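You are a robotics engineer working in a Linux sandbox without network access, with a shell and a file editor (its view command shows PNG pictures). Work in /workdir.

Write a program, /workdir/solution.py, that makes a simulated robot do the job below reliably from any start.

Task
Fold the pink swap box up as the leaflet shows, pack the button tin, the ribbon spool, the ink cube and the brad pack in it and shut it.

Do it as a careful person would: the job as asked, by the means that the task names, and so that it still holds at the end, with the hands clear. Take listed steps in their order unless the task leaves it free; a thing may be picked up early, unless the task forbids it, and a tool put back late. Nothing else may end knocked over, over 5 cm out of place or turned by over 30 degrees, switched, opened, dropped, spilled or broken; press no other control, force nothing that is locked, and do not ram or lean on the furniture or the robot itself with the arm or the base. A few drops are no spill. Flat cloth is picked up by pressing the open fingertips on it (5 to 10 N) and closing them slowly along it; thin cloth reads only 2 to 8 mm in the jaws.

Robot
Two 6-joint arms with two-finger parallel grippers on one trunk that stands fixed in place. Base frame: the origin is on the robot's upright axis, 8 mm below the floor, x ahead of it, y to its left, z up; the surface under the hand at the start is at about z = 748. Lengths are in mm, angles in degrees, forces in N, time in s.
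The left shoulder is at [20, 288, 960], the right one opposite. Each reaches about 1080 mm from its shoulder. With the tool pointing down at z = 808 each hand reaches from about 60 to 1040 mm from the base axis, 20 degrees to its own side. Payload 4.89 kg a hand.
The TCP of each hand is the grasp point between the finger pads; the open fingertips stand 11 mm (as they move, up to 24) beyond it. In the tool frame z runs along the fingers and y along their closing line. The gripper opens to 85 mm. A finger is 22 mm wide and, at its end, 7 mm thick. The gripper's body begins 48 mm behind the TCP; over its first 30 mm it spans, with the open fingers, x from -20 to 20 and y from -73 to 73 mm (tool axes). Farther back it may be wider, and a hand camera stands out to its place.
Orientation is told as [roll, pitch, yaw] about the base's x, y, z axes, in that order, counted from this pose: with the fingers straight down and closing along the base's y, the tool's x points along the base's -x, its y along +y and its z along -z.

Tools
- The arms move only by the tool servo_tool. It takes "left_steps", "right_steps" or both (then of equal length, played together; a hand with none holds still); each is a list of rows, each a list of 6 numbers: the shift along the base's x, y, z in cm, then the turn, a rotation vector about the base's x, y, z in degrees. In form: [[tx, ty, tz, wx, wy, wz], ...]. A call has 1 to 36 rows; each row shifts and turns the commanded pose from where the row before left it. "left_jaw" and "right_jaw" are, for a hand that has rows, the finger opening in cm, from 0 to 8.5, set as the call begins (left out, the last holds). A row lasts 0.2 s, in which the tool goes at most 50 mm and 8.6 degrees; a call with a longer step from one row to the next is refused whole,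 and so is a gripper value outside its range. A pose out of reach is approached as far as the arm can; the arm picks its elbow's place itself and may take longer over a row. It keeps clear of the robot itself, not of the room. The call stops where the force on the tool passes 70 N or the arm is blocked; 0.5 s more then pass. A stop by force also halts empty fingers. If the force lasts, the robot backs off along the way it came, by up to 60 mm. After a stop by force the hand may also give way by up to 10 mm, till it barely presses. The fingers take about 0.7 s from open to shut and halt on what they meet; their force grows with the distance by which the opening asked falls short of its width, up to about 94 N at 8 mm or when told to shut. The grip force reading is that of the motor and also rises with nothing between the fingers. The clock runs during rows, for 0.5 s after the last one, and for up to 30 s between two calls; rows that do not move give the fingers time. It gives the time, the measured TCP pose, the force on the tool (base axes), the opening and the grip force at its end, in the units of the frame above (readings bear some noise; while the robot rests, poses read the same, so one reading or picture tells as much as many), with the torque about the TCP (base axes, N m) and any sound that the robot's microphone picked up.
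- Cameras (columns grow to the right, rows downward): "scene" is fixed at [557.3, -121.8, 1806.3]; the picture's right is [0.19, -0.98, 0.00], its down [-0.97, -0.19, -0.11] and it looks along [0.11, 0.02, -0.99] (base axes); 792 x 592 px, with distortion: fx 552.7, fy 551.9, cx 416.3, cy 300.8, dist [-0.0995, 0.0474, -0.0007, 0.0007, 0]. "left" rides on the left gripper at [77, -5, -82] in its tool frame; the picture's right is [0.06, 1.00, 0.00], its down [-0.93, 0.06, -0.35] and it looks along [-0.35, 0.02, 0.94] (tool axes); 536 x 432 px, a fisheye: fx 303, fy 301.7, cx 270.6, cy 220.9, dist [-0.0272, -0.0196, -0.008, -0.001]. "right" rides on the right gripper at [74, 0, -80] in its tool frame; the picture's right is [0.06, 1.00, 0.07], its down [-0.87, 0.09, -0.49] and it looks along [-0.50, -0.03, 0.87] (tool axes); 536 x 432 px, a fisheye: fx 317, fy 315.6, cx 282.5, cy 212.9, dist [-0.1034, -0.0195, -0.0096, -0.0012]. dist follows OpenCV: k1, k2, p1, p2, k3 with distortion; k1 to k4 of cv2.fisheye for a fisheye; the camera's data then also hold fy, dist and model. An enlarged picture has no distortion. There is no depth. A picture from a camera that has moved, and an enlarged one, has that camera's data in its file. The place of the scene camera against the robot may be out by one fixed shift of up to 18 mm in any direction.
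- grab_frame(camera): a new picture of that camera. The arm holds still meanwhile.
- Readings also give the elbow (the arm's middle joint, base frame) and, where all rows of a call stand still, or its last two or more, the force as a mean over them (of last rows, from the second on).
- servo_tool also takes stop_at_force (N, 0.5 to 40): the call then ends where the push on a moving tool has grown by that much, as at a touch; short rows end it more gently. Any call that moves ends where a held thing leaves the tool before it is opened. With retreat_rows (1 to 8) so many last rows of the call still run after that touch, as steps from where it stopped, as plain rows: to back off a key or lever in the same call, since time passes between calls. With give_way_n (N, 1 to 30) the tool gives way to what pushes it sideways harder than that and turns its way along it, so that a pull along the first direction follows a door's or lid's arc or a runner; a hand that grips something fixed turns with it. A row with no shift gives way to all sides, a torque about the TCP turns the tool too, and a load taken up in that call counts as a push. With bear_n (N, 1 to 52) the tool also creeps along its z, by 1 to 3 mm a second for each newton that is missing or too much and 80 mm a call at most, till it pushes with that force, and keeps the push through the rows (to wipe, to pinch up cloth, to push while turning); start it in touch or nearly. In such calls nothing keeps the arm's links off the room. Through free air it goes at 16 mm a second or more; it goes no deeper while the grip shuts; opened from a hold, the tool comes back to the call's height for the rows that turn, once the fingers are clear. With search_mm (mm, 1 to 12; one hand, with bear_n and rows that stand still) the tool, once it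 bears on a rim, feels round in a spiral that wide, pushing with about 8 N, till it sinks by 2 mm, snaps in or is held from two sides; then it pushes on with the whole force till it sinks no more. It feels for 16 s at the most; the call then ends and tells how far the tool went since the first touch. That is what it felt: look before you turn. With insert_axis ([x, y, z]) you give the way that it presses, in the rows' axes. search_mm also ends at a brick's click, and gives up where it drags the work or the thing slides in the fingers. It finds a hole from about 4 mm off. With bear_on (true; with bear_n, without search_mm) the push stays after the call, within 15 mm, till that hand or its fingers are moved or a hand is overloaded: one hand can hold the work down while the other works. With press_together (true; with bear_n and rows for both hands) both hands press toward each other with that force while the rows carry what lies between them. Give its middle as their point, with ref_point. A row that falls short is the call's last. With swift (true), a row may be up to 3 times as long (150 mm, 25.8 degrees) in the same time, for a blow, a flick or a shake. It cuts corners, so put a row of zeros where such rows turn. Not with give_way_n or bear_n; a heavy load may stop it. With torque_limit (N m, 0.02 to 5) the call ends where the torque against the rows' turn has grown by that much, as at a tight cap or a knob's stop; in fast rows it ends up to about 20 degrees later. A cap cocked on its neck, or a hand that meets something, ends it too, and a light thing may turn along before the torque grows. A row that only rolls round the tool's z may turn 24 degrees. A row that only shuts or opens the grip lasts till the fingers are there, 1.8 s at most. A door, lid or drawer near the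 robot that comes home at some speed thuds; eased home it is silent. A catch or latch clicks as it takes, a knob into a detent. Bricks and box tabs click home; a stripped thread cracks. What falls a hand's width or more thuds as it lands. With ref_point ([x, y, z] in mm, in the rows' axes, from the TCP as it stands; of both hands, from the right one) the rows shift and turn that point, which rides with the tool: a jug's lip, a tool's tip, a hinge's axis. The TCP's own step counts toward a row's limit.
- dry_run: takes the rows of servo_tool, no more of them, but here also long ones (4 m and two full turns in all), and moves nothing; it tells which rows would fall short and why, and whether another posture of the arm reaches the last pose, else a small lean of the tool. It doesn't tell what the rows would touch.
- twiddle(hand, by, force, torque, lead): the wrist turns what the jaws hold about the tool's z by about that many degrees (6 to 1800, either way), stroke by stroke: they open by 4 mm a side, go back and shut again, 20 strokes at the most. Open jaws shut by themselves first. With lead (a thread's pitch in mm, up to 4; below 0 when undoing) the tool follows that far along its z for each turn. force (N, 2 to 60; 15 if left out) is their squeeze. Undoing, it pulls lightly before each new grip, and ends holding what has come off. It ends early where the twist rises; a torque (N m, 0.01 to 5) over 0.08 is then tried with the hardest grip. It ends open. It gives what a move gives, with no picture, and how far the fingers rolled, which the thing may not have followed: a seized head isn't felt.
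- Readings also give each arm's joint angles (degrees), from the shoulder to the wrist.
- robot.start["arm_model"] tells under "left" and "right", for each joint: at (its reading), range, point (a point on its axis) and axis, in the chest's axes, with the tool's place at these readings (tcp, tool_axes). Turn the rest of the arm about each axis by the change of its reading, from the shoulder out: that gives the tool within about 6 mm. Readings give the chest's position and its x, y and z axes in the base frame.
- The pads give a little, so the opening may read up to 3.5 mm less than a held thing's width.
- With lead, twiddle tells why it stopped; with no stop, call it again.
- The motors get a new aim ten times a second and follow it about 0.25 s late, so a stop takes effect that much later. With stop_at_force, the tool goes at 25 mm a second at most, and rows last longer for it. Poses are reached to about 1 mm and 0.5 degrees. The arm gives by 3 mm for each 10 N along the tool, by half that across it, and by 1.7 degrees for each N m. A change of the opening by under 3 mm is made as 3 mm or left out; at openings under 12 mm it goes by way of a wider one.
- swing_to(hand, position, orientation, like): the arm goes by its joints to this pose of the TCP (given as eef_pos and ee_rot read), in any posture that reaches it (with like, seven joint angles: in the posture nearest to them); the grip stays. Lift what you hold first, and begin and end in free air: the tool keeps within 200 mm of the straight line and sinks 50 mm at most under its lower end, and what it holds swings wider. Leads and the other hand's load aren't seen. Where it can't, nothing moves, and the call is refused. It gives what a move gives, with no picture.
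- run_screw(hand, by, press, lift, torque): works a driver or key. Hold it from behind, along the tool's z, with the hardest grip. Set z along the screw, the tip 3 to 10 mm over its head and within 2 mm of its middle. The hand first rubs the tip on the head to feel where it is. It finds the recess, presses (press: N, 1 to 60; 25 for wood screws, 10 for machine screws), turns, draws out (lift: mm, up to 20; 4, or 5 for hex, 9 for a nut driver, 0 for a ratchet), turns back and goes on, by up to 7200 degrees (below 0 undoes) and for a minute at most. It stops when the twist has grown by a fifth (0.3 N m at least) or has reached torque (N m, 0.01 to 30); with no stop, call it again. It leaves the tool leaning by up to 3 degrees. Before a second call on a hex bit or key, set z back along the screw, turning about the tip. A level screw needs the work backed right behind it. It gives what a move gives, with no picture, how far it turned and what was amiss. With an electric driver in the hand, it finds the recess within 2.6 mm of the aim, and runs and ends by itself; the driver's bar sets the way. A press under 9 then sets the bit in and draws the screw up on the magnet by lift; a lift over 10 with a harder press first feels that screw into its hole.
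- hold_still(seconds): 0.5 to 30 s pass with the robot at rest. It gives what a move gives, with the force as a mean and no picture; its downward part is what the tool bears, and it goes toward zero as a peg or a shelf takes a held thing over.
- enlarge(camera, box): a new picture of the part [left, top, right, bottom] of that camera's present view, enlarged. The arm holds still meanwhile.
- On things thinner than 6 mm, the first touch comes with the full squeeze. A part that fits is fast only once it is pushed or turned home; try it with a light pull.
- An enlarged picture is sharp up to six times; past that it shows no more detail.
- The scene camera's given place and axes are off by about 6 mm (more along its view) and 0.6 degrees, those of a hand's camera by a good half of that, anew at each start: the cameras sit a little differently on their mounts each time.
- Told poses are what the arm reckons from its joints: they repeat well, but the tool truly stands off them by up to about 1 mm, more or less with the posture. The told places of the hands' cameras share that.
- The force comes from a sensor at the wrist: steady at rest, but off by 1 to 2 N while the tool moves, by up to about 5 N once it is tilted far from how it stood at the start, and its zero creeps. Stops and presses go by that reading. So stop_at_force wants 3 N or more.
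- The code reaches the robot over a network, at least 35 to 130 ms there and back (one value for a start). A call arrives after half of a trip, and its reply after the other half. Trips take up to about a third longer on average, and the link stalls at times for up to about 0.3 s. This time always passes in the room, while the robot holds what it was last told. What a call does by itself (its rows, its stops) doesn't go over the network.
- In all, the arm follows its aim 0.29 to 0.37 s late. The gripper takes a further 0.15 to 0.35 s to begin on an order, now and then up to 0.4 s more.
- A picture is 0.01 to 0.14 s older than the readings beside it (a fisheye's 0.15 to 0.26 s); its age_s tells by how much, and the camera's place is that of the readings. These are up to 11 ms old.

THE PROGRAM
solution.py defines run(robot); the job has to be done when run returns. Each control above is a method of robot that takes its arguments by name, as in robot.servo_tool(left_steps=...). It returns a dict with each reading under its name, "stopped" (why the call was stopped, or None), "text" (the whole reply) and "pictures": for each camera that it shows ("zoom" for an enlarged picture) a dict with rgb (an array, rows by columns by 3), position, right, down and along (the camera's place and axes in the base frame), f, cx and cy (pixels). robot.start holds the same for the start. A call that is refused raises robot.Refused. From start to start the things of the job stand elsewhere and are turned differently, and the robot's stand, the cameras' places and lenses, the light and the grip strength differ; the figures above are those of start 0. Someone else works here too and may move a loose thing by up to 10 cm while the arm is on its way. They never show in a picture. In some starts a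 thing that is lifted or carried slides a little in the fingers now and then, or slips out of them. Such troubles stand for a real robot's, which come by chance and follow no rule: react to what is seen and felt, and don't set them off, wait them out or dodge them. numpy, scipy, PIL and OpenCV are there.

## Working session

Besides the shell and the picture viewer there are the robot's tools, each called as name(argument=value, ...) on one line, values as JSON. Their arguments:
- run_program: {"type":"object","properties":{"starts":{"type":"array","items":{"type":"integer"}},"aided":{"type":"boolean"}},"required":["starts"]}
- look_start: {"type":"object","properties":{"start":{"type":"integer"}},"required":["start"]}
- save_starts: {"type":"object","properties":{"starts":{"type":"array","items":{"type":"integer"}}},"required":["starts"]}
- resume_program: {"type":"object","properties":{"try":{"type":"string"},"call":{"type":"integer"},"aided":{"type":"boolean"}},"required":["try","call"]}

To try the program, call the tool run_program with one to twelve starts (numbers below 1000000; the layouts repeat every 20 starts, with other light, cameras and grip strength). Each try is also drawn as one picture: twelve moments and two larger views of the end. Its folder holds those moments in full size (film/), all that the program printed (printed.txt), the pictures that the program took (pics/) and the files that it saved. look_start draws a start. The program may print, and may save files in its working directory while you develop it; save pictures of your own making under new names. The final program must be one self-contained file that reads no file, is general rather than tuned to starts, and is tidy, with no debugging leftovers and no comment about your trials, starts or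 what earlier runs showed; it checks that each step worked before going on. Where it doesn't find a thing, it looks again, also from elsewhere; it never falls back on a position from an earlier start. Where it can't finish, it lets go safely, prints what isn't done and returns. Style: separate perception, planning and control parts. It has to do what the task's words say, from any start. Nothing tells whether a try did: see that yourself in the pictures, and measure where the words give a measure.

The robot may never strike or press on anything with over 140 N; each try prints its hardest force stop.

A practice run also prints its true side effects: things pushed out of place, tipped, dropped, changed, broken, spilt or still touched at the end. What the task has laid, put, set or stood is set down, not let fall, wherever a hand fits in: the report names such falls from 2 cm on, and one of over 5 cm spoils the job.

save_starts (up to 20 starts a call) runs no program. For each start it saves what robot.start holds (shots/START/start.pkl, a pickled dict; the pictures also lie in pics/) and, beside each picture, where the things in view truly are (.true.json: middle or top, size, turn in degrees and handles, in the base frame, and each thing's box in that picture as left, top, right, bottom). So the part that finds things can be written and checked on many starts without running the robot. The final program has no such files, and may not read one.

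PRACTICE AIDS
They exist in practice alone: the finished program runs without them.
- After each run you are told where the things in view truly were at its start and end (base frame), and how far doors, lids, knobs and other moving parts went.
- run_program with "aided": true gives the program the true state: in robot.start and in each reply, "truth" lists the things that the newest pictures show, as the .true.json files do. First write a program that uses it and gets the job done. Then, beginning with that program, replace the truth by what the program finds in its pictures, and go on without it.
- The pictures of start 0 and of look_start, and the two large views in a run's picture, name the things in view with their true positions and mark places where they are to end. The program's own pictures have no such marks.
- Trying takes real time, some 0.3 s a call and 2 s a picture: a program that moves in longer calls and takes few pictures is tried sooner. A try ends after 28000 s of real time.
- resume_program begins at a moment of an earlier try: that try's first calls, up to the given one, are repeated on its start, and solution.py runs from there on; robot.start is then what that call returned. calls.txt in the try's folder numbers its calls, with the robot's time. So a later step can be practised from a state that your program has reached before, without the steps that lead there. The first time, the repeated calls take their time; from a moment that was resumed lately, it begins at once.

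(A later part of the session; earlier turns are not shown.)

View /workdir/dev/m.png

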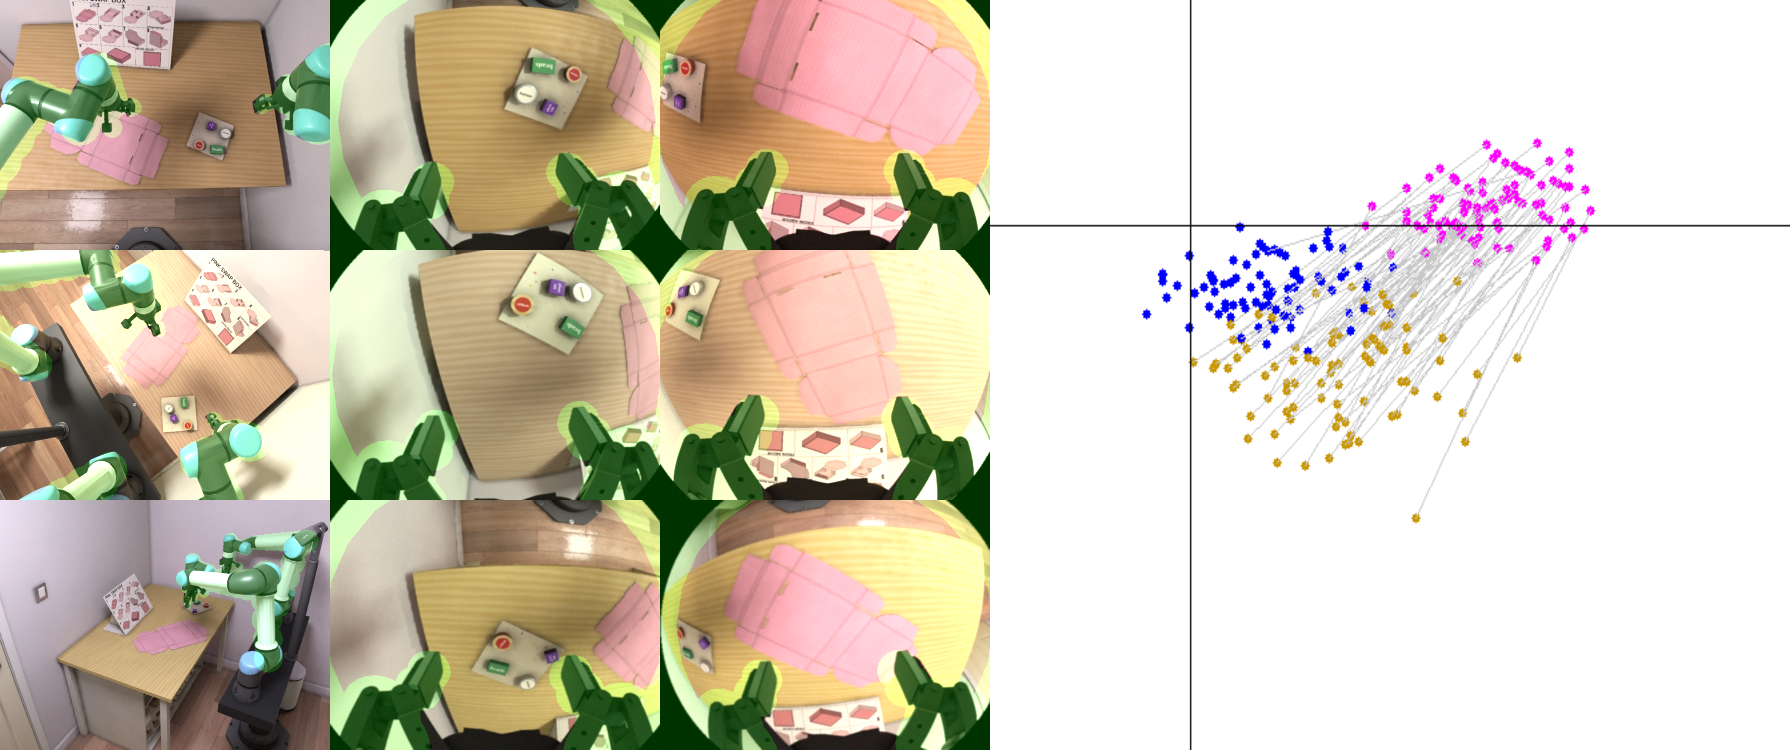

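```bash
cd /workdir && ls && ls src dev && wc -l src/* && cat src/00_head.py src/10_models.py
```

```text
__pycache__
dev
last.sh
mk.sh
p.sh
pics
runs
shots
solution.py
src
start0
dev:
aid.py
blank.png
exp.py
lay.py
layouts.png
leaf.png
lib0.py
m.png
main1.py
mock.py
mont.py
off.py
ops0.py
ops1.py
r.png
rect0.py
scenes0.png
scenes12.png
scenes18.png
scenes6.png
scenesB.png
tr.py

src:
00_head.py
10_models.py
20_see.py
30_routes.py
40_plan.py
50_rig.py
   98 src/00_head.py
  209 src/10_models.py
   74 src/20_see.py
  289 src/30_routes.py
  109 src/40_plan.py
  101 src/50_rig.py
  880 total
"""Fold the pink swap box as its leaflet shows, pack the four supplies in it and shut it.

Parts: geometry, models (box and arms), perception, planning, control, and the job itself.
Lengths are in mm, angles in degrees, forces in N. A pose is a 4 x 4 matrix in the base frame.
"""
import copy
import itertools
import re
from collections import namedtuple

import cv2
import numpy as np
from scipy import ndimage
from scipy.spatial import cKDTree
from scipy.spatial.transform import Rotation


class Trouble(Exception):
    """The job cannot go on."""


class Blocked(Exception):
    """A step did not go as planned; it may be tried again after a fresh look."""


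# ======================================================================================
# Geometry
# ======================================================================================

X, Y, Z = np.eye(3)
DOWN = np.diag([-1.0, 1.0, -1.0, 1.0])


def unit(vector):
    vector = np.asarray(vector, float)
    return vector / np.maximum(np.linalg.norm(vector, axis=-1, keepdims=True), 1e-9)


def cos(degrees):
    return np.cos(np.radians(degrees))


def sin(degrees):
    return np.sin(np.radians(degrees))


def atan2(y, x):
    return np.degrees(np.arctan2(y, x))


def wrap(degrees):
    return (degrees + 180) % 360 - 180


def shift(x=0.0, y=0.0, z=0.0):
    pose = np.eye(4)
    pose[:3, 3] = x, y, z
    return pose


def turn(axis, degrees=1.0):
    pose = np.eye(4)
    pose[:3, :3] = cv2.Rodrigues(np.radians(degrees) * np.asarray(axis, float))[0]
    return pose


def tilt(degrees, toward=0.0):
    """The turn that makes the z axis lean toward a bearing in the xy plane."""
    return turn([-sin(toward), cos(toward), 0], degrees)


def carry(pose, points):
    return np.asarray(points, float) @ pose[:3, :3].T + pose[:3, 3]


def inverse(pose):
    return np.linalg.inv(pose)


def difference(start, end):
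    """The shift and the rotation vector that lead from one pose to another."""
    spin = Rotation.from_matrix(end[:3, :3] @ start[:3, :3].T).as_rotvec(degrees=True)
    return end[:3, 3] - start[:3, 3], spin


def steps(first, last, stride):
    """Even steps from first to last, both included, none longer than stride."""
    return np.linspace(first, last, max(2, int(np.ceil(abs(last - first) / stride)) + 1))


def along_outline(corners, stride):
    """Points round a closed polygon."""
    corners = np.asarray(corners, float)
    sides = zip(corners, np.roll(corners, -1, axis=0))
    return np.vstack([np.linspace(a, b, int(np.linalg.norm(b - a) / stride) + 1, endpoint=False)
                      for a, b in sides])


# ======================================================================================
# Model of the box
# ======================================================================================

CARD = 3.0
SIDES = ("left side", "right side")
EARS = ("left front ear", "left back ear", "right front ear", "right back ear")
WINGS = ("left wing", "right wing")

# In the flat blank x runs to its right side and y to the lid, from the middle of the base.
# A panel leaves its hinge along its bearing and ends at its length.
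Panel = namedtuple("Panel", "parent hinge bearing length outline")


def blank_panels():
    def mirrored(points):
        return [(-x, y) for x, y in reversed(points)]

    middle = {
        "base": (None, 0.0, 0, 0.0, [(91.5, -81.5), (91.5, 81.5)]),
        "front wall": ("base", -81.5, -90, 50.2, [(92.5, -131.7), (92.5, -81.5)]),
        "wall top": ("front wall", -131.7, -90, 6.6, [(89.0, -138.3), (89.5, -131.7)]),
        "inner wall": ("wall top", -138.3, -90, 47.2, [(85.4, -185.5), (89.0, -138.3)]),
        "back wall": ("base", 81.5, 90, 50.3, [(92.5, 81.5), (92.5, 131.8)]),
        "lid": ("back wall", 131.8, 90, 152.8, [(87.0, 131.8), (87.0, 284.6)]),
        "flap": ("lid", 284.6, 90, 42.2, [(82.5, 284.6), (70.0, 326.8)]),
    }
    ear = [(95.5, 78.3), (139.7, 78.3), (139.7, 118.5), (129.5, 137.4), (95.5, 137.4)]
    wing = [(87.0, 138.0), (96.0, 139.3), (103.5, 144.0), (111.0, 153.0), (121.0, 168.0),
            (129.2, 184.0), (129.2, 261.5), (87.0, 279.0)]
    side = [(91.5, -78.3), (141.8, -78.3), (141.8, 78.3), (91.5, 78.3)]
    paired = {
        "side": ("base", (91.5, 0.0), 0, 50.3, side),
        "front ear": ("side", (91.5, -78.3), -90, 59.1, [(x, -y) for x, y in reversed(ear)]),
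        "back ear": ("side", (91.5, 78.3), 90, 59.1, ear),
        "wing": ("lid", (87.0, 220.0), 0, 42.2, wing),
    }
    panels = {name: Panel(parent, (0.0, y), bearing, length, np.array(half + mirrored(half)))
              for name, (parent, y, bearing, length, half) in middle.items()}
    for name, (parent, (x, y), bearing, length, outline) in paired.items():
        left, right = SIDES if parent == "side" else (parent, parent)
        panels["left " + name] = Panel(left, (-x, y), 180 - bearing, length,
                                       np.array(mirrored(outline)))
        panels["right " + name] = Panel(right, (x, y), bearing, length, np.array(outline))
    return panels


PANELS = blank_panels()


def on_panel(name, points, margin=0.0):
    """Which points of the flat blank lie on this (convex) panel."""
    corners = PANELS[name].outline
    runs = unit(np.roll(corners, -1, axis=0) - corners)
    outward = np.stack([runs[:, 1], -runs[:, 0]], axis=1)
    return (points[..., :2] @ outward.T - (corners * outward).sum(axis=1)).max(axis=-1) <= margin


def panel_points(name, stride=12.0):
    corners = PANELS[name].outline
    low, high = corners.min(axis=0), corners.max(axis=0)
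    grid = np.mgrid[low[0]:high[0]:stride, low[1]:high[1]:stride].reshape(2, -1).T
    points = np.vstack([grid[on_panel(name, grid, -stride / 3)], along_outline(corners, stride)])
    return np.column_stack([points, np.zeros(len(points))])


PANEL_POINTS = {name: panel_points(name) for name in PANELS}


class Box:
    """Where the box stands (x, y, table height, yaw) and how far each panel is folded."""

    def __init__(self, x, y, z, yaw):
        self.place = np.array([x, y, z, yaw], float)
        self.folds = {name: 0.0 for name in PANELS if name != "base"}

    @property
    def pose(self):
        return shift(*self.place[:3]) @ turn(Z, self.place[3])

    def folded(self, folds):
        box = copy.deepcopy(self)
        box.folds.update(folds)
        return box

    def moved(self, x=0.0, y=0.0, yaw=0.0):
        box = copy.deepcopy(self)
        box.place += x, y, 0.0, yaw
        return box

    def hinge(self, name):
        """A panel's hinge: x as the unfolded panel would lie, y along the crease, z inside."""
        panel = PANELS[name]
        return self.sheet(panel.parent) @ shift(*panel.hinge) @ turn(Z, panel.bearing)

    def sheet(self, name):
        """The pose that carries a panel's middle plane from the flat blank to where it is."""
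        if name == "base":
            return self.pose @ shift(z=CARD / 2)
        panel = PANELS[name]
        return (self.hinge(name) @ turn(Y, -self.folds[name]) @ turn(Z, -panel.bearing)
                @ shift(-panel.hinge[0], -panel.hinge[1]))

    def points(self, names=PANELS):
        return np.vstack([carry(self.sheet(name), PANEL_POINTS[name]) for name in names])

    def raised_points(self):
        points = self.points()
        return points[points[:, 2] > self.place[2] + 2 * CARD]


# ======================================================================================
# Model of the arms
# ======================================================================================

HANDS = ("left", "right")
OTHER = {"left": "right", "right": "left"}
OPEN = 85.0
HALF_WIDTH, THICKNESS = 11.0, 7.0


def fingertip(gap):
    """How far the fingertips stand beyond the TCP at this opening."""
    return float(np.interp(gap, [0, 20, 40, 60, 75, 85], [23.7, 23.9, 22.2, 18.8, 14.8, 11.0]))


def gripper_balls(gap):
    """Balls (x, y, z, radius) in the tool frame that stand for the gripper and the last link."""
    tip = fingertip(gap)
    finger = [(gap / 2 + 2, tip - 11, 11), (gap / 2 + 3, tip - 28, 11), (gap / 2 + 17, tip - 54, 20),
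              (42 + gap / 8, -58, 22)]
    balls = [(0, side * y, z, radius) for y, z, radius in finger for side in (-1, 1)]
    balls += [(78, 0, -92, 26), (45, 0, -100, 20), (-45, 0, -92, 22)]
    balls += [(0, 0, z, 42) for z in (-85, -120, -160, -200, -240, -270)]
    return np.array(balls, float)


class Arm:
    """Kinematics of one six-joint arm in its elbow-up posture; the right mirrors the left."""

    UPPER, FORE, OFFSET, WRIST, TOOL = 425.0, 392.0, 133.7, 100.0, 242.0

    def __init__(self, hand, start):
        model = start["arm_model"][hand]
        self.shoulder = np.add(start["chest position"], model["point"][0])
        self.limits = np.delete(np.array(model["range"]), 2, axis=0)
        self.mirror = np.array([1.0, 1.0 if hand == "left" else -1.0, 1.0])

    def solve(self, poses):
        """Joint angles, the spare reach and the links' places for an array of poses."""
        poses = np.asarray(poses)
        along, camera = poses[..., :3, 2] * self.mirror, poses[..., :3, 0] * self.mirror
        wrist = (poses[..., :3, 3] - self.shoulder) * self.mirror - self.TOOL * along
        radius = np.maximum(np.hypot(wrist[..., 0], wrist[..., 1]), self.OFFSET)
        swing = -atan2(wrist[..., 1], wrist[..., 0]) - np.degrees(np.arcsin(self.OFFSET / radius))
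        ahead = np.stack([cos(swing), -sin(swing), 0 * swing], axis=-1)
        across = np.cross(Z, ahead)
        link = unit(np.cross(along, across))
        knee = wrist - self.WRIST * link
        out, up = (knee * ahead).sum(-1), knee[..., 2]
        span = np.hypot(out, up)
        bend = (span ** 2 - self.UPPER ** 2 - self.FORE ** 2) / (2 * self.UPPER * self.FORE)
        bend = np.degrees(np.arccos(np.clip(bend, -1, 1)))
        rise = atan2(out, up) - atan2(self.FORE * sin(bend), self.UPPER + self.FORE * cos(bend))
        nod = rise + bend + atan2(link[..., 2], (link * ahead).sum(-1))
        wag = np.degrees(np.arccos(np.clip(-(along * across).sum(-1), -1, 1)))
        roll = atan2((np.cross(link, camera) * along).sum(-1), -(link * camera).sum(-1))
        elbow = self.UPPER * (sin(rise)[..., None] * ahead + cos(rise)[..., None] * Z)
        joints = np.stack([swing, rise, bend, nod, wag, roll], axis=-1)
        return joints, self.UPPER + self.FORE - span, (elbow, knee, link, across)

    def orientation(self, joints):
        swing, rise, bend, nod, wag, roll = joints
        pose = (turn(Z, -swing) @ turn(Y, rise + bend - nod) @ turn(X, wag - 90) @ turn(Z, roll)
                @ DOWN)
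        flip = np.diag([*self.mirror, 1.0])
        return flip @ pose @ flip

    def ease(self, poses):
        """The least margin (mm or degrees) to the arm's limits along a path; below 0 it fails."""
        joints, spare, _ = self.solve(poses)
        margin = np.minimum(joints - self.limits[:, 0], self.limits[:, 1] - joints).min(axis=-1) - 4
        margin = np.minimum(margin, 72 - np.abs(joints[..., 4] - 90))
        margin = np.minimum(margin, spare - 8).min(axis=-1)
        leap = np.abs(np.diff(joints, axis=-2, prepend=joints[..., :1, :])).max(axis=(-1, -2))
        return np.where(leap > 150, np.minimum(margin, -50.0), margin)

    def balls(self, poses, gap):
        """Centres and radii of the balls that stand for the whole arm at each pose."""
        poses = np.asarray(poses)
        elbow, knee, link, across = self.solve(poses)[2]
        end = knee + self.OFFSET * across
        links = [(knee + d * link, 42) for d in (50, 0, -25)]
        links += [(knee + d * across, 42) for d in (60, 110, 155)]
        links += [(end + (elbow - end) * k / 7 - 7 * across, 44 + 3 * k) for k in range(1, 8)]
        links += [(elbow * k / 4 - 138 * across, 70) for k in range(5)]
        centres = np.stack([centre for centre, _ in links], axis=-2) * self.mirror + self.shoulder
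        own = gripper_balls(gap)
        hand = np.einsum("...ij,kj->...ki", poses[..., :3, :3], own[:, :3]) + poses[..., None, :3, 3]
        return (np.concatenate([hand, centres], axis=-2),
                np.concatenate([own[:, 3], [radius for _, radius in links]]))

    def glide(self, start, end, count):
        """A straight way on which the tool turns the way round that the joints allow."""
        first, last = self.solve([start, end])[0]
        return [shift(*(start + k * (end - start))[:3, 3]) @ self.orientation(first + k * (last - first))
                for k in np.arange(1, count + 1) / count]
```

```bash
cd /workdir && cat src/20_see.py src/30_routes.py
```

```text
# ======================================================================================
# Perception: pictures
# ======================================================================================

class View:
    """One picture, with the camera's place and the parts of the arms that may hide things."""

    def __init__(self, camera, picture, balls, mounts):
        self.camera, self.picture, self.balls, self.mounts = camera, picture, balls, mounts
        self.rgb = cv2.GaussianBlur(picture["rgb"].astype(np.float32), (0, 0), 0.7)
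        self.told = np.eye(4)
        self.told[:3] = np.column_stack([picture[key] for key in ("right", "down", "along", "position")])
        self.clear = self.unmasked()

    @property
    def pose(self):
        """The told pose, put right by what has been found out about this camera's mount."""
        error = self.mounts[self.camera].reshape(2, 3)
        move, spin = error @ self.told[:3, :3] if self.camera == "scene" else error
        return self.told @ shift(*move) @ turn(spin)

    def project(self, points):
        x, y, z = np.moveaxis(carry(inverse(self.pose), points), -1, 0)
        lens, spread = self.picture, np.maximum(np.hypot(x, y), 1e-9)
        k = np.zeros(5) if lens.get("dist") is None else lens["dist"]
        angle = np.arctan2(spread, z)
        if lens.get("model") == "fisheye":
            scale = np.where(angle < 1.1, angle * np.polyval([*k[3::-1], 1], angle ** 2), 9) / spread
            u, v = x * scale, y * scale
        else:
            x, y = (np.tan(np.minimum(angle, 1.2)) / spread * part for part in (x, y))
            square = x * x + y * y
            scale = np.polyval([k[4], k[1], k[0], 1], np.minimum(square, 1.3))
            u = x * scale + 2 * k[2] * x * y + k[3] * (square + 2 * x * x)
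            v = y * scale + 2 * k[3] * x * y + k[2] * (square + 2 * y * y)
        return np.stack([lens["f"] * u + lens["cx"], (lens.get("fy") or lens["f"]) * v + lens["cy"]], axis=-1)

    def unmasked(self):
        """1 where the picture shows the room, 0 where it shows the robot or the lens's dark rim."""
        clear = np.ones(self.rgb.shape[:2], np.float32)
        ring = np.arange(0, 360, 15)[:, None]
        if self.picture.get("model") == "fisheye":
            rim = self.project(carry(self.pose, sin(54) * (cos(ring) * X + sin(ring) * Y) + cos(54) * Z))
            clear = cv2.fillPoly(0 * clear, [rim.astype(np.int32)], 1.0)
        eye = self.pose[:3, 3]
        for centre, radius in zip(*self.balls):
            sight = unit(centre - eye)
            if np.linalg.norm(centre - eye) > 2 * radius and sight @ self.pose[:3, 2] > 0.3:
                side = unit(np.cross(sight, self.pose[:3, 0]))
                rim = self.project(centre + (radius + 3) * (cos(ring) * side + sin(ring) * np.cross(sight, side)))
                cv2.fillPoly(clear, [np.clip(rim, -5000, 5000).astype(np.int32)], 0.0)
        return clear

    def sample(self, image, points):
        pixels = self.project(points).astype(np.float32)
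        found = cv2.remap(image, pixels.reshape(len(pixels), -1, 2), None, cv2.INTER_LINEAR)
        return found.reshape(pixels.shape[:-1] + image.shape[2:])

    def shows(self, points):
        return self.sample(self.clear, points) > 0.99


def level_grid(centre, half, cell):
    """Points on a level square about a centre; the first index runs along x, the second along y."""
    x, y = np.meshgrid(*2 * [np.arange(-half, half + cell / 2, cell)], indexing="ij")
    return np.stack([x, y, 0 * x], axis=-1) + centre


def chroma(rgb):
    """Redness and blueness, which hardly change with the brightness."""
    logs = np.log(rgb + 6)
    return np.stack([logs[..., 0] - logs[..., 1], logs[..., 2] - logs[..., 1]], axis=-1)


# ======================================================================================
# Planning: the fingers' routes
# ======================================================================================
# A route maps names to legs in the order in which they run. Creases spring back by about
# two fifths, so each one is bent well past square and held there for some seconds.

Leg = namedtuple("Leg", "poses gap stride swing dwell", defaults=(45.0, 8.0, 0.0))
ACROSS = turn(Z, 90)
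UPRIGHT = {"back wall": 90.0, "lid": 0.0}
TUCK = steps(60.0, 76.0, 2.0)


def touch(frame, point, facing=np.eye(4), spot=(0.0, 0.0, 0.0), gap=0.0):
    """The tool pose that puts a spot of the fingers on a point of the frame.

    The spot is counted from the middle of the fingertips, with y along the closing line and z
    toward the wrist; facing turns these axes against the frame's.
    """
    return frame @ shift(*point) @ facing @ shift(-spot[0], -spot[1], fingertip(gap) - spot[2]) @ DOWN


def above(pose, height):
    return shift(z=height) @ pose


def behind(pose, distance):
    return pose @ shift(z=-distance)


def sweep(hinge, facing, radius, angles, along=0.0):
    """Poses in which the shut fingertips push a panel's outer face round its hinge."""
    poses = []
    for angle in angles:
        panel = hinge @ turn(Y, -angle)
        corner = np.clip(5 * facing[:3, :3].T @ panel[:3, 2], -1, 1) * (HALF_WIDTH, THICKNESS, 0)
        poses.append(touch(np.eye(4), carry(panel, (radius, along, -CARD / 2)), facing, corner))
    return poses


def bearing_of(frame):
    return turn(Z, atan2(frame[1, 0], frame[0, 0]))


def walk_route(floor, length, gap, roll, hand):
    """Get a flat edge off the table: one finger rubs it up, the other takes it over from below.

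    Returns the legs and a function that places the second finger's corner in the hinge's plane.
    """
    half, skew, push = gap / 2 + THICKNESS, 5.0 * 74 / (gap + 14), 4.5
    rise = 2 * half * sin(roll) + 0.6
    edge = np.sqrt(length ** 2 - rise ** 2) - push

    def pose(point, yaw, tip, finger, lean=0.0, up=0.0):
        facing = turn(Z, hand * yaw) @ turn(X, hand * tip) @ tilt(lean)
        return touch(floor, point, facing, (-HALF_WIDTH, hand * finger * half, up), gap)

    def first(out, height, yaw=skew, tip=0.0):
        return pose((out, hand * half, height), yaw, tip, 1)

    def second(out, height, lean=0.0, up=0.0, level=False):
        return pose((out, spot[1], height), *((0, 0) if level else (-skew, roll)), -1, lean, up)

    spot = edge, hand * half * (1 - 2 * cos(roll)), 0.6
    return {
        "near": Leg([first(length + 5, 95), first(length + 5, 6)], gap),
        "land": Leg([first(length + 5, -2)], gap, 3.0),
        "slide": Leg([first(length - push, -2)], gap, 3.0),
        "rub": Leg([first(edge, rise, skew, roll), first(edge, rise, 0, roll), second(edge, 0.6)],
                   gap, 4.0, 2.5),
    }, second


def side_routes(box, name, bend):
    hinge = box.hinge(name)
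    floor, facing = hinge @ shift(z=-CARD / 2), bearing_of(hinge)
    for hand in (1, -1):
        route, finger = walk_route(floor, PANELS[name].length, 60.0, 4.5, hand)
        arc = [finger(46 * cos(angle), 46 * sin(angle) - 5) for angle in (20, 30, 45, 60)]
        back = sweep(hinge, facing, 40, steps(150, 70, 20))
        yield {**route,
               "raise": Leg(arc, 60.0, 8.0),
               "regrip": Leg([touch(floor, (60, 0, 10))] * 2, 0.0),
               "bend": Leg(sweep(hinge, facing, 40, steps(30, bend, 16)), 0.0, dwell=6.0),
               "leave": Leg(back + [above(back[-1], 60)], 0.0)}


def ear_routes(box, bends):
    for lean in (0, 12):
        route = {}
        for name, bend in bends.items():
            hinge = box.hinge(name)
            facing = bearing_of(box.hinge(PANELS[name].parent)) @ tilt(lean)
            height = 14 * np.sign(hinge[2, 1])
            ahead = sweep(hinge, facing, 44, steps(box.folds[name] - 28, bend, 16), height)
            back = sweep(hinge, facing, 44, steps(bend - 20, 62, 25), height)
            route["near " + name] = Leg([above(ahead[0], 70), ahead[0]], 0.0, 30.0)
            route["bend " + name] = Leg(ahead[1:], 0.0, dwell=5.0)
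            route["leave " + name] = Leg(back + [above(back[-1], 70)], 0.0)
        yield route


def front_raise_routes(box):
    floor = box.hinge("front wall") @ shift(z=-CARD / 2)
    over = [(53.5, 74), (30.5, 86), (2.5, 90), (-21.5, 84), (-35.5, 70), (-40.5, 56)]
    for hand in (1, -1):
        route, finger = walk_route(floor, 104.0, 42.0, 8.0, hand)
        arc = [finger(*point) for point in ((93.5, 14), (86.5, 28), (76.5, 48))]
        roll = [finger(*point, level=True) for point in over]
        yield {**route,
               "raise": Leg(arc + roll, 42.0, 12.0, 4.0, 3.0),
               "leave": Leg(roll[-2:0:-1] + [finger(70, 80, level=True), finger(75, 125, level=True)],
                            42.0, 22.0)}


def front_tuck_routes(box):
    """Roll the wall top and the inner wall over the ears, then squeeze the tabs into their slots."""
    floor = box.hinge("front wall") @ shift(z=-CARD / 2)

    def inner_pad(out, height, gap, lean):
        return touch(floor, (out, 0, height), tilt(lean) @ ACROSS, (0, gap / 2, 0), gap)

    def pushing(wall, over):
        top = min(90, max(over / 2, over - 12))
        shape = box.folded({"front wall": wall, "wall top": top, "inner wall": over - top})
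        out, _, height = carry(inverse(floor) @ shape.sheet("inner wall"), (0, -176.3, -CARD / 2))
        return inner_pad(out + 3, height, 55.0, 20)

    out, _, height = carry(inverse(floor) @ box.sheet("inner wall"), (0, -185.5, 0))
    start = max(out + 45, 45), min(height - 14, 75)
    route = {"near": Leg([inner_pad(start[0], 135, 55.0, 20), inner_pad(*start, 55.0, 20)], 55.0),
             "roll": Leg([pushing(*bend) for bend in ((45, 42), (60, 55), (75, 70), (87, 85), (88, 100))],
                         55.0, 10.0)}
    for gap, stages in ((45, ((42, 20), (34, 15), (26, 10))), (35, ((21, 5),)), (27, ((17, 0),)),
                        (19, ((14, 0),)), (12, ((14, 0),)), (8, ((14, 0),))):
        poses = [inner_pad(2 - gap, height, gap, lean) for height, lean in stages]
        route[f"squeeze {gap}"] = Leg(poses + poses[-1:], gap, 8.0)
    route["open"] = Leg(poses * 2, 25.0)
    route["leave"] = Leg([above(poses[-1], 75)], 25.0)
    yield route


def back_routes(box):
    floor = box.hinge("back wall") @ shift(z=-CARD / 2)
    way = ((8, 242, 0), (15, 243.5, 5), (25, 244.5, 10), (35, 245, 20), (50, 243, 20), (65, 238, 20),
           (80, 232, 15), (92, 230, 10))
    for hand in (1, -1):
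        route, finger = walk_route(floor, 245.8, 60.0, 12.0, hand)
        arc = [finger(radius * cos(angle), radius * sin(angle), lean, 14) for angle, radius, lean in way]
        back = [finger(230 * cos(angle), 230 * sin(angle), 15, 14) for angle in (75, 60, 45, 35)]
        yield {**route,
               "raise": Leg(arc, 60.0, 20.0, 4.0, 2.0),
               "leave": Leg(back + [finger(240, 130), finger(240, 210)], 60.0)}


def lid_routes(box):
    """Push the half-raised lid upright with one open finger and pinch it from above."""
    hinge = box.hinge("back wall")
    out, _, height = carry(inverse(hinge) @ box.sheet("flap"), (0, 326.8, 0))
    rest = atan2(height, out)

    def hooking(angle, clear=0.0):
        facing = tilt(np.interp(angle, (45, 80), (20, 0))) @ ACROSS
        return touch(hinge, (245 * cos(angle) + clear, 0, 245 * sin(angle)), facing, (0, -OPEN / 2, 25), OPEN)

    hold = touch(hinge, (0, 0, 181), ACROSS)
    yield {"near": Leg([above(hooking(rest, 14), 75), hooking(rest, 14)], OPEN),
           "raise": Leg([hooking(angle) for angle in steps(rest, 80, 8)], OPEN, 25.0),
           "narrow": Leg([above(hold, 35)] * 3, 16.0, 4.0),
           "lower": Leg([hold], 16.0, 12.0),
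           "pinch": Leg([hold] * 3, 0.0)}


def spin_leg(box, pose, yaw):
    """Turn the held box about the middle of its base."""
    grip = inverse(box.pose) @ pose
    return Leg([box.moved(yaw=part).pose @ grip for part in steps(0, yaw, 7.9)], 0.0)


def wing_routes(box, name, bend):
    hinge = box.hinge(name)
    for lean in (55, 65):
        facing = bearing_of(hinge) @ tilt(lean) @ ACROSS
        ahead = sweep(hinge, facing, 34, steps(box.folds[name] - 25, bend, 16))
        back = sweep(hinge, facing, 34, steps(bend - 20, 70, 25))
        yield {"near": Leg([behind(ahead[0], 90), ahead[0]], 0.0),
               "bend": Leg(ahead[1:], 0.0, dwell=5.0),
               "leave": Leg(back + [behind(back[-1], 110)], 0.0)}


def flap_bend_route(box, pose):
    """Slide the pinch up from the lid to the flap and break the flap's crease by swinging the lid back."""
    pinch = above(pose, 36)
    grip = inverse(box.folded({**UPRIGHT, "flap": 0.0}).sheet("flap")) @ pinch

    def swing(first, last):
        return [box.folded(dict(zip(("back wall", "lid", "flap"), folds))).sheet("flap") @ grip
                for folds in np.linspace(first, last, 14)]

    back = swing((14, 8, 118), (70, 8, 60))[1::2] + swing((70, 8, 60), (42, 8, 66))[4::3]
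    return {"loosen": Leg([pose] * 2, 12.0),
            "slide": Leg([pinch], 12.0, 12.0),
            "pinch": Leg([pinch] * 3, 0.0),
            "bend": Leg(swing((90, 0, 0), (14, 8, 118)), 0.0, dwell=4.0),
            "back": Leg(back, 0.0),
            "open": Leg(back[-1:] * 2, 60.0),
            "leave": Leg([behind(back[-1], 80)], 60.0)}


def squeeze_routes(box, name, bend):
    """Fold a half-bent tab nearly flat on the lid, with one finger behind the lid."""
    hinge = box.hinge(name)

    def pressing(out, height, gap, lean):
        return touch(hinge, (out, 0, height), tilt(90 + lean) @ ACROSS, (0, gap / 2, 0), gap)

    route = {"near": Leg([behind(pressing(35, 24, 33, 20), 60), pressing(35, 24, 33, 20)], 33.0),
             "push": Leg([pressing(8, 25, 33, 20), pressing(-5, 29, 33, 20), pressing(-20, 30, 33, 12)],
                         33.0, 8.0)}
    for angle, lean in ((140, 6), (155, 0), (bend, 0)):
        height = 35 * sin(angle) - CARD / 2 * cos(angle)
        pose = pressing(35 * cos(angle), height, height + CARD / 2, lean)
        route[f"squeeze {angle}"] = Leg([pose] * 2, height + CARD / 2, 8.0, dwell=6.0 * (angle == bend))
    wide = pressing(-25, 52, 62, 0)
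    route["open"] = Leg([wide], 62.0, 8.0)
    route["leave"] = Leg([behind(wide, 90)], 62.0, 25.0)
    yield route


def shut_routes(box):
    """Swing the lid over with one open finger, so that the other comes to stand behind the back wall."""
    back, hinge = box.hinge("back wall"), box.folded(UPRIGHT).hinge("lid")
    out, _, height = carry(inverse(back) @ box.sheet("lid"), (0, 284.6, 0))
    rest, radius, span = atan2(height, out), np.hypot(out, height), OPEN + THICKNESS

    def hooking(angle, clear=0.0):
        point = radius * cos(angle) + clear, 0, radius * sin(angle)
        return touch(back, point, tilt(15) @ ACROSS, (0, OPEN / 2 + 12, 24), OPEN)

    def pushing(fold, reach=None):
        lean = np.interp(fold, (0, TUCK[0], 90), (15, 38, 9))
        reach = reach or (span * cos(lean) - 3) / sin(fold)
        point = carry(inverse(back) @ hinge @ turn(Y, -fold), (reach, 0, -CARD / 2))
        return touch(back, point, tilt(lean) @ ACROSS, (0, OPEN / 2 + THICKNESS, 0), OPEN)

    rise = [hooking(angle) for angle in np.arange(rest, 86, 9)]
    over = [pushing(fold, 128 - 0.7 * fold) for fold in steps(max(5, rest - 85), TUCK[0] - 8, 8)]
    down = [pushing(fold) for fold in steps(TUCK[-1], 90, 3)]
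    yield {"near": Leg([above(hooking(rest, 18), 110), hooking(rest, 18)], OPEN),
           "swing": Leg(rise + over + [pushing(TUCK[0])], OPEN, 22.0),
           "enter": Leg([pushing(fold) for fold in TUCK], OPEN),
           "down": Leg(down, OPEN),
           "leave": Leg([shift(*(8 * back[:3, 0] + 25 * Z)) @ down[-1], above(down[-1], 140)], OPEN, 25.0)}


def tuck_route(box, hold):
    """From its hold on the front wall, the other hand bends the flap in and leads it behind that wall."""
    facing = hold @ DOWN
    facing[:3, 3] = 0
    aside = carry(inverse(box.pose) @ hold, (0, 0, fingertip(0)))[0]

    def pushing(lid, flaps):
        return sweep(box.folded({"back wall": 88.5, "lid": lid + 1.5}).hinge("flap"), facing, 27, flaps, -aside)

    lead = [pushing(lid, [124])[0] for lid in TUCK]
    press = touch(box.pose, (aside, -52, 53), box.pose.T @ facing * [[1, 1, 1, 0]] * [[1], [1], [1], [0]] + np.diag([0, 0, 0, 1.]))
    away = shift(*(-22 * box.pose[:3, 1] + 12 * Z)) @ lead[-1]
    return {"near": Leg([behind(hold, 30), behind(hold, 70), *pushing(TUCK[0], [box.folds["flap"] - 25])], 0.0),
            "bend": Leg(pushing(TUCK[0], steps(box.folds["flap"] - 10, 124, 10)), 0.0),
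            "enter": Leg(lead, 0.0),
            "away": Leg([away, above(away, 35)], 0.0, 15.0),
            "press": Leg([above(press, 30), above(press, 8), above(press, 3), above(press, -3)], 0.0, 30.0),
            "leave": Leg([above(press, 10), above(press, 100)], 0.0)}


def base_holds(box):
    """Poses in which shut fingertips stand on the base."""
    grid = itertools.product((-42, 0, 42), (-36, 0, 36), (18, 28, 38), range(0, 360, 45), range(0, 360, 90))
    return np.array([touch(box.pose, (x, y, CARD + HALF_WIDTH * sin(lean) * (1 if roll % 180 == 0 else 0.64)),
                           turn(Z, toward) @ tilt(lean) @ turn(Z, roll))
                     for x, y, lean, toward, roll in grid])


def wall_holds(box):
    """Poses in which the end of the shut fingers bears on the front wall's outer top edge."""
    grid = itertools.product((-20, 0, 20), (30, 36), (0, 180))
    return np.array([touch(box.pose, (x, -83, 53), turn(Z, -90) @ tilt(lean) @ ACROSS, (0, -2, 0)) @ turn(Z, roll)
                     for x, lean, roll in grid])
```

```bash
cd /workdir && cat src/40_plan.py src/50_rig.py
```

```text
# ======================================================================================
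# Planning: which hand does what, and in which posture
# ======================================================================================

Stage = namedtuple("Stage", "score worker route hold")
AMPLE = 40.0
HOVER = 100.0


def flipped(route):
    return {name: leg._replace(poses=[pose @ turn(Z, 180) for pose in leg.poses])
            for name, leg in route.items()}


def either_way(routes):
    return [variant for route in routes for variant in (route, flipped(route))]


def poses_of(route):
    return np.array([pose for leg in route.values() for pose in leg.poses])


def apart(centres, radii, others, other_radii):
    """For each set of balls (sets x balls x 3), its distance from the other balls."""
    gaps = np.full(len(centres), np.inf)
    for radius in np.unique(other_radii):
        tree = cKDTree(others[..., other_radii == radius, :].reshape(-1, 3))
        near = tree.query(centres, distance_upper_bound=radius + radii.max() + 2 * AMPLE)[0]
        gaps = np.minimum(gaps, (near - radii - radius).reshape(len(centres), -1).min(axis=1))
    return gaps


def comfort(*margins):
    """One score from several margins: mainly the worst, which is below 0 if the plan fails."""
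    margins = np.array(np.broadcast_arrays(*margins), float)
    return np.minimum(margins.min(axis=0), AMPLE) + 0.05 * (np.minimum(margins, 2 * AMPLE) - 2 * AMPLE).mean(axis=0)


class Planner:
    def __init__(self, arms):
        self.arms = arms
        self.obstacles = cKDTree(np.zeros((0, 3)))

    def home(self, hand, place, back=190.0, height=295.0):
        """A pose above everything on the table from which the hand's camera looks at a place."""
        arm = self.arms[hand]
        way = arm.shoulder[:2] - place[:2]
        back = max(back, np.linalg.norm(way) - 780)
        return (shift(*place[:3]) @ turn(Z, atan2(way[1], way[0])) @ shift(back, -50 * arm.mirror[1], height)
                @ tilt(15) @ turn(Z, 180) @ DOWN)

    def room(self, centres, radii, table):
        """How far each set of balls keeps from the obstacles and, but for the fingers, the table."""
        things = self.obstacles.query(centres, distance_upper_bound=200)[0] - radii
        height = (centres[..., 2] - radii - table)[..., 6:]
        return np.minimum(2 * things.reshape(len(centres), -1).min(axis=1),
                          4 * height.reshape(len(centres), -1).min(axis=1))

    def judge(self, hand, route, table):
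        """A route's margins to the arm's limits and to the room, and the balls that it sweeps."""
        arm, poses = self.arms[hand], poses_of(route)
        parts = [arm.balls(leg.poses, leg.gap) for leg in route.values()]
        centres, radii = np.vstack([centres for centres, _ in parts]), parts[0][1]
        return 2 * arm.ease(poses), self.room(centres[None], radii, table)[0], centres, radii

    def pair(self, box, routes, holds, keep_off, workers=HANDS):
        """The best way for one hand to run one of the routes while the other takes one of the holds."""
        best = Stage(-np.inf, None, None, None)
        paths = np.stack([shift(z=height) @ holds for height in (HOVER, HOVER / 2, 0)], axis=1)
        card = cKDTree(keep_off)
        for worker in workers:
            arm = self.arms[OTHER[worker]]
            centres, radii = arm.balls(paths, 0.0)
            ease, room = 2 * arm.ease(paths), self.room(centres, radii, box.place[2])
            free = 3 * (card.query(centres[:, :, :13], distance_upper_bound=90)[0] - radii[:13]).min(axis=(1, 2))
            usable = np.argsort(-comfort(ease, room, free))[:400]
            for route in routes:
                reach, space, swept, sizes = self.judge(worker, route, box.place[2])
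                if min(reach, space) < best.score:
                    continue
                gaps = apart(centres[usable, -1], radii, swept, sizes)
                gaps = np.minimum(gaps, apart(centres[usable, :2], radii, swept[[0, 1, -1]], sizes))
                scores = comfort(reach, space, ease[usable], room[usable], free[usable], gaps)
                scores -= 20 * (1 + holds[usable, 2, 2])
                if scores.max() > best.score:
                    best = Stage(scores.max(), worker, route, holds[usable[scores.argmax()]])
        return best

    def beside(self, box, routes, worker, other):
        """The best of the routes for one hand while the other stands at a given pose."""
        centres, radii = self.arms[OTHER[worker]].balls([other], 0.0)
        stages = []
        for route in routes:
            reach, space, swept, sizes = self.judge(worker, route, box.place[2])
            score = comfort(reach, space, apart(centres, radii, swept, sizes)[0])
            stages.append(Stage(score, worker, route, None))
        return max(stages, key=lambda stage: stage.score)

    def spin(self, box, hand, pose, rate):
        """The turn of the held box that suits the next work best, as rate(box, pose) scores it."""
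        options = []
        for yaw in range(-300, 301, 15):
            leg = spin_leg(box, pose, yaw)
            reach, space, _, _ = self.judge(hand, {"spin": leg}, box.place[2])
            if reach > 0:
                options.append((min(space, rate(box.moved(yaw=yaw), leg.poses[-1])) - abs(yaw) / 40, yaw))
        return max(options, default=(0, 0))[1]


# ======================================================================================
# Control: the robot
# ======================================================================================

class Rig:
    """Moves the hands through poses and keeps the newest readings."""

    ROWS = 36
    GIVE = 0.4

    def __init__(self, robot):
        self.robot, self.now, self.heard = robot, robot.start, ""
        self.arms = {hand: Arm(hand, robot.start) for hand in HANDS}
        self.aims = {hand: self.pose(hand) for hand in HANDS}

    def pose(self, hand):
        pose = shift(*self.now[hand + "_eef_pos"])
        pose[:3, :3] = Rotation.from_euler("xyz", self.now[hand + "_ee_rot"], degrees=True).as_matrix()
        return pose @ DOWN

    def force(self, hand):
        return np.array(self.now[hand + "_ft_force"], float)

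    def gap(self, hand):
        return float(self.now[hand + "_opening"])

    def balls(self):
        parts = [self.arms[hand].balls(self.pose(hand), self.gap(hand)) for hand in HANDS]
        return np.vstack([centres for centres, _ in parts]), np.hstack([radii for _, radii in parts])

    def note(self, reply):
        self.now = reply
        self.heard += "".join(line for line in reply["text"].splitlines() if "heard" in line)

    def wait(self, seconds):
        self.note(self.robot.hold_still(seconds=seconds))

    def play(self, tracks, jaws=None, **options):
        """Run one row for each pose."""
        jaws = {hand + "_jaw": gap / 10 for hand, gap in (jaws or {}).items()}
        count = max(map(len, tracks.values()))
        tracks = {hand: track + track[-1:] * (count - len(track)) for hand, track in tracks.items()}
        done = 0
        while done < count:
            part = {hand: [self.aims[hand]] + track[done:done + self.ROWS]
                    for hand, track in tracks.items()}
            rows = {hand + "_steps": [[*(move / 10).tolist(), *spin.tolist()]
                                      for move, spin in map(difference, poses, poses[1:])]
                    for hand, poses in part.items()}
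            self.note(self.robot.servo_tool(**rows, **jaws, **options))
            stopped, short = self.now["stopped"], "out of reach" in self.now["text"]
            if stopped or short:
                return self.recover(stopped, {hand: track[done:] for hand, track in tracks.items()})
            self.aims.update({hand: poses[-1] for hand, poses in part.items()})
            done += self.ROWS

    def recover(self, stopped, tracks):
        """A call also ends when a panel slips off the fingers; then the rest of it is still run."""
        rest = {hand: [self.aims[hand]] for hand in HANDS}
        for hand in HANDS:
            load = self.force(hand) * (np.linalg.norm(self.force(hand)) > 8)
            self.aims[hand] = shift(*(-self.GIVE * load)) @ self.pose(hand)
        if "left the tool" not in self.now["text"]:
            raise Blocked(stopped or "a pose was out of reach")
        row = re.search(r"stopped in row (\d+)", self.now["text"])
        for hand, track in tracks.items():
            rest[hand] = track[min(int(row[1]) if row else self.ROWS, len(track)) - 1:]
        self.move(rest)

    def move(self, paths, jaws=None, stride=45.0, swing=8.0):
        """Lead each hand through its poses, by at most stride mm and swing degrees a row."""
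        tracks = {}
        for hand, path in paths.items():
            tracks[hand] = []
            for start, end in zip([self.aims[hand], *path], path):
                move, spin = difference(start, end)
                count = int(max(np.linalg.norm(move) / stride, np.linalg.norm(spin) / swing)) + 1
                for k in np.arange(1, count + 1) / count:
                    pose = turn(spin, k) @ start
                    pose[:3, 3] = start[:3, 3] + k * move
                    tracks[hand].append(pose)
        self.play(tracks, jaws)

    def travel(self, goals, jaws=None, swift=True):
        """Go through free air, then take the measured poses as the commanded ones."""
        stride, swing = (70.0, 16.0) if swift else (40.0, 7.0)
        count = 1
        for hand, goal in goals.items():
            way = [self.aims[hand]] + self.arms[hand].glide(self.aims[hand], goal, 12)
            for move, spin in map(difference, way, way[1:]):
                count = max(count, 12 * np.linalg.norm(move) / stride, 12 * np.linalg.norm(spin) / swing)
        tracks = {hand: self.arms[hand].glide(self.aims[hand], goal, int(np.ceil(count))) + [goal]
                  for hand, goal in goals.items()}
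        self.play(tracks, jaws, **({"swift": True} if swift else {}))
        for hand in goals:
            self.aims[hand] = self.pose(hand)

    def jaws(self, hand, gap, rows=2):
        self.play({hand: [self.aims[hand]] * rows}, {hand: gap})
```

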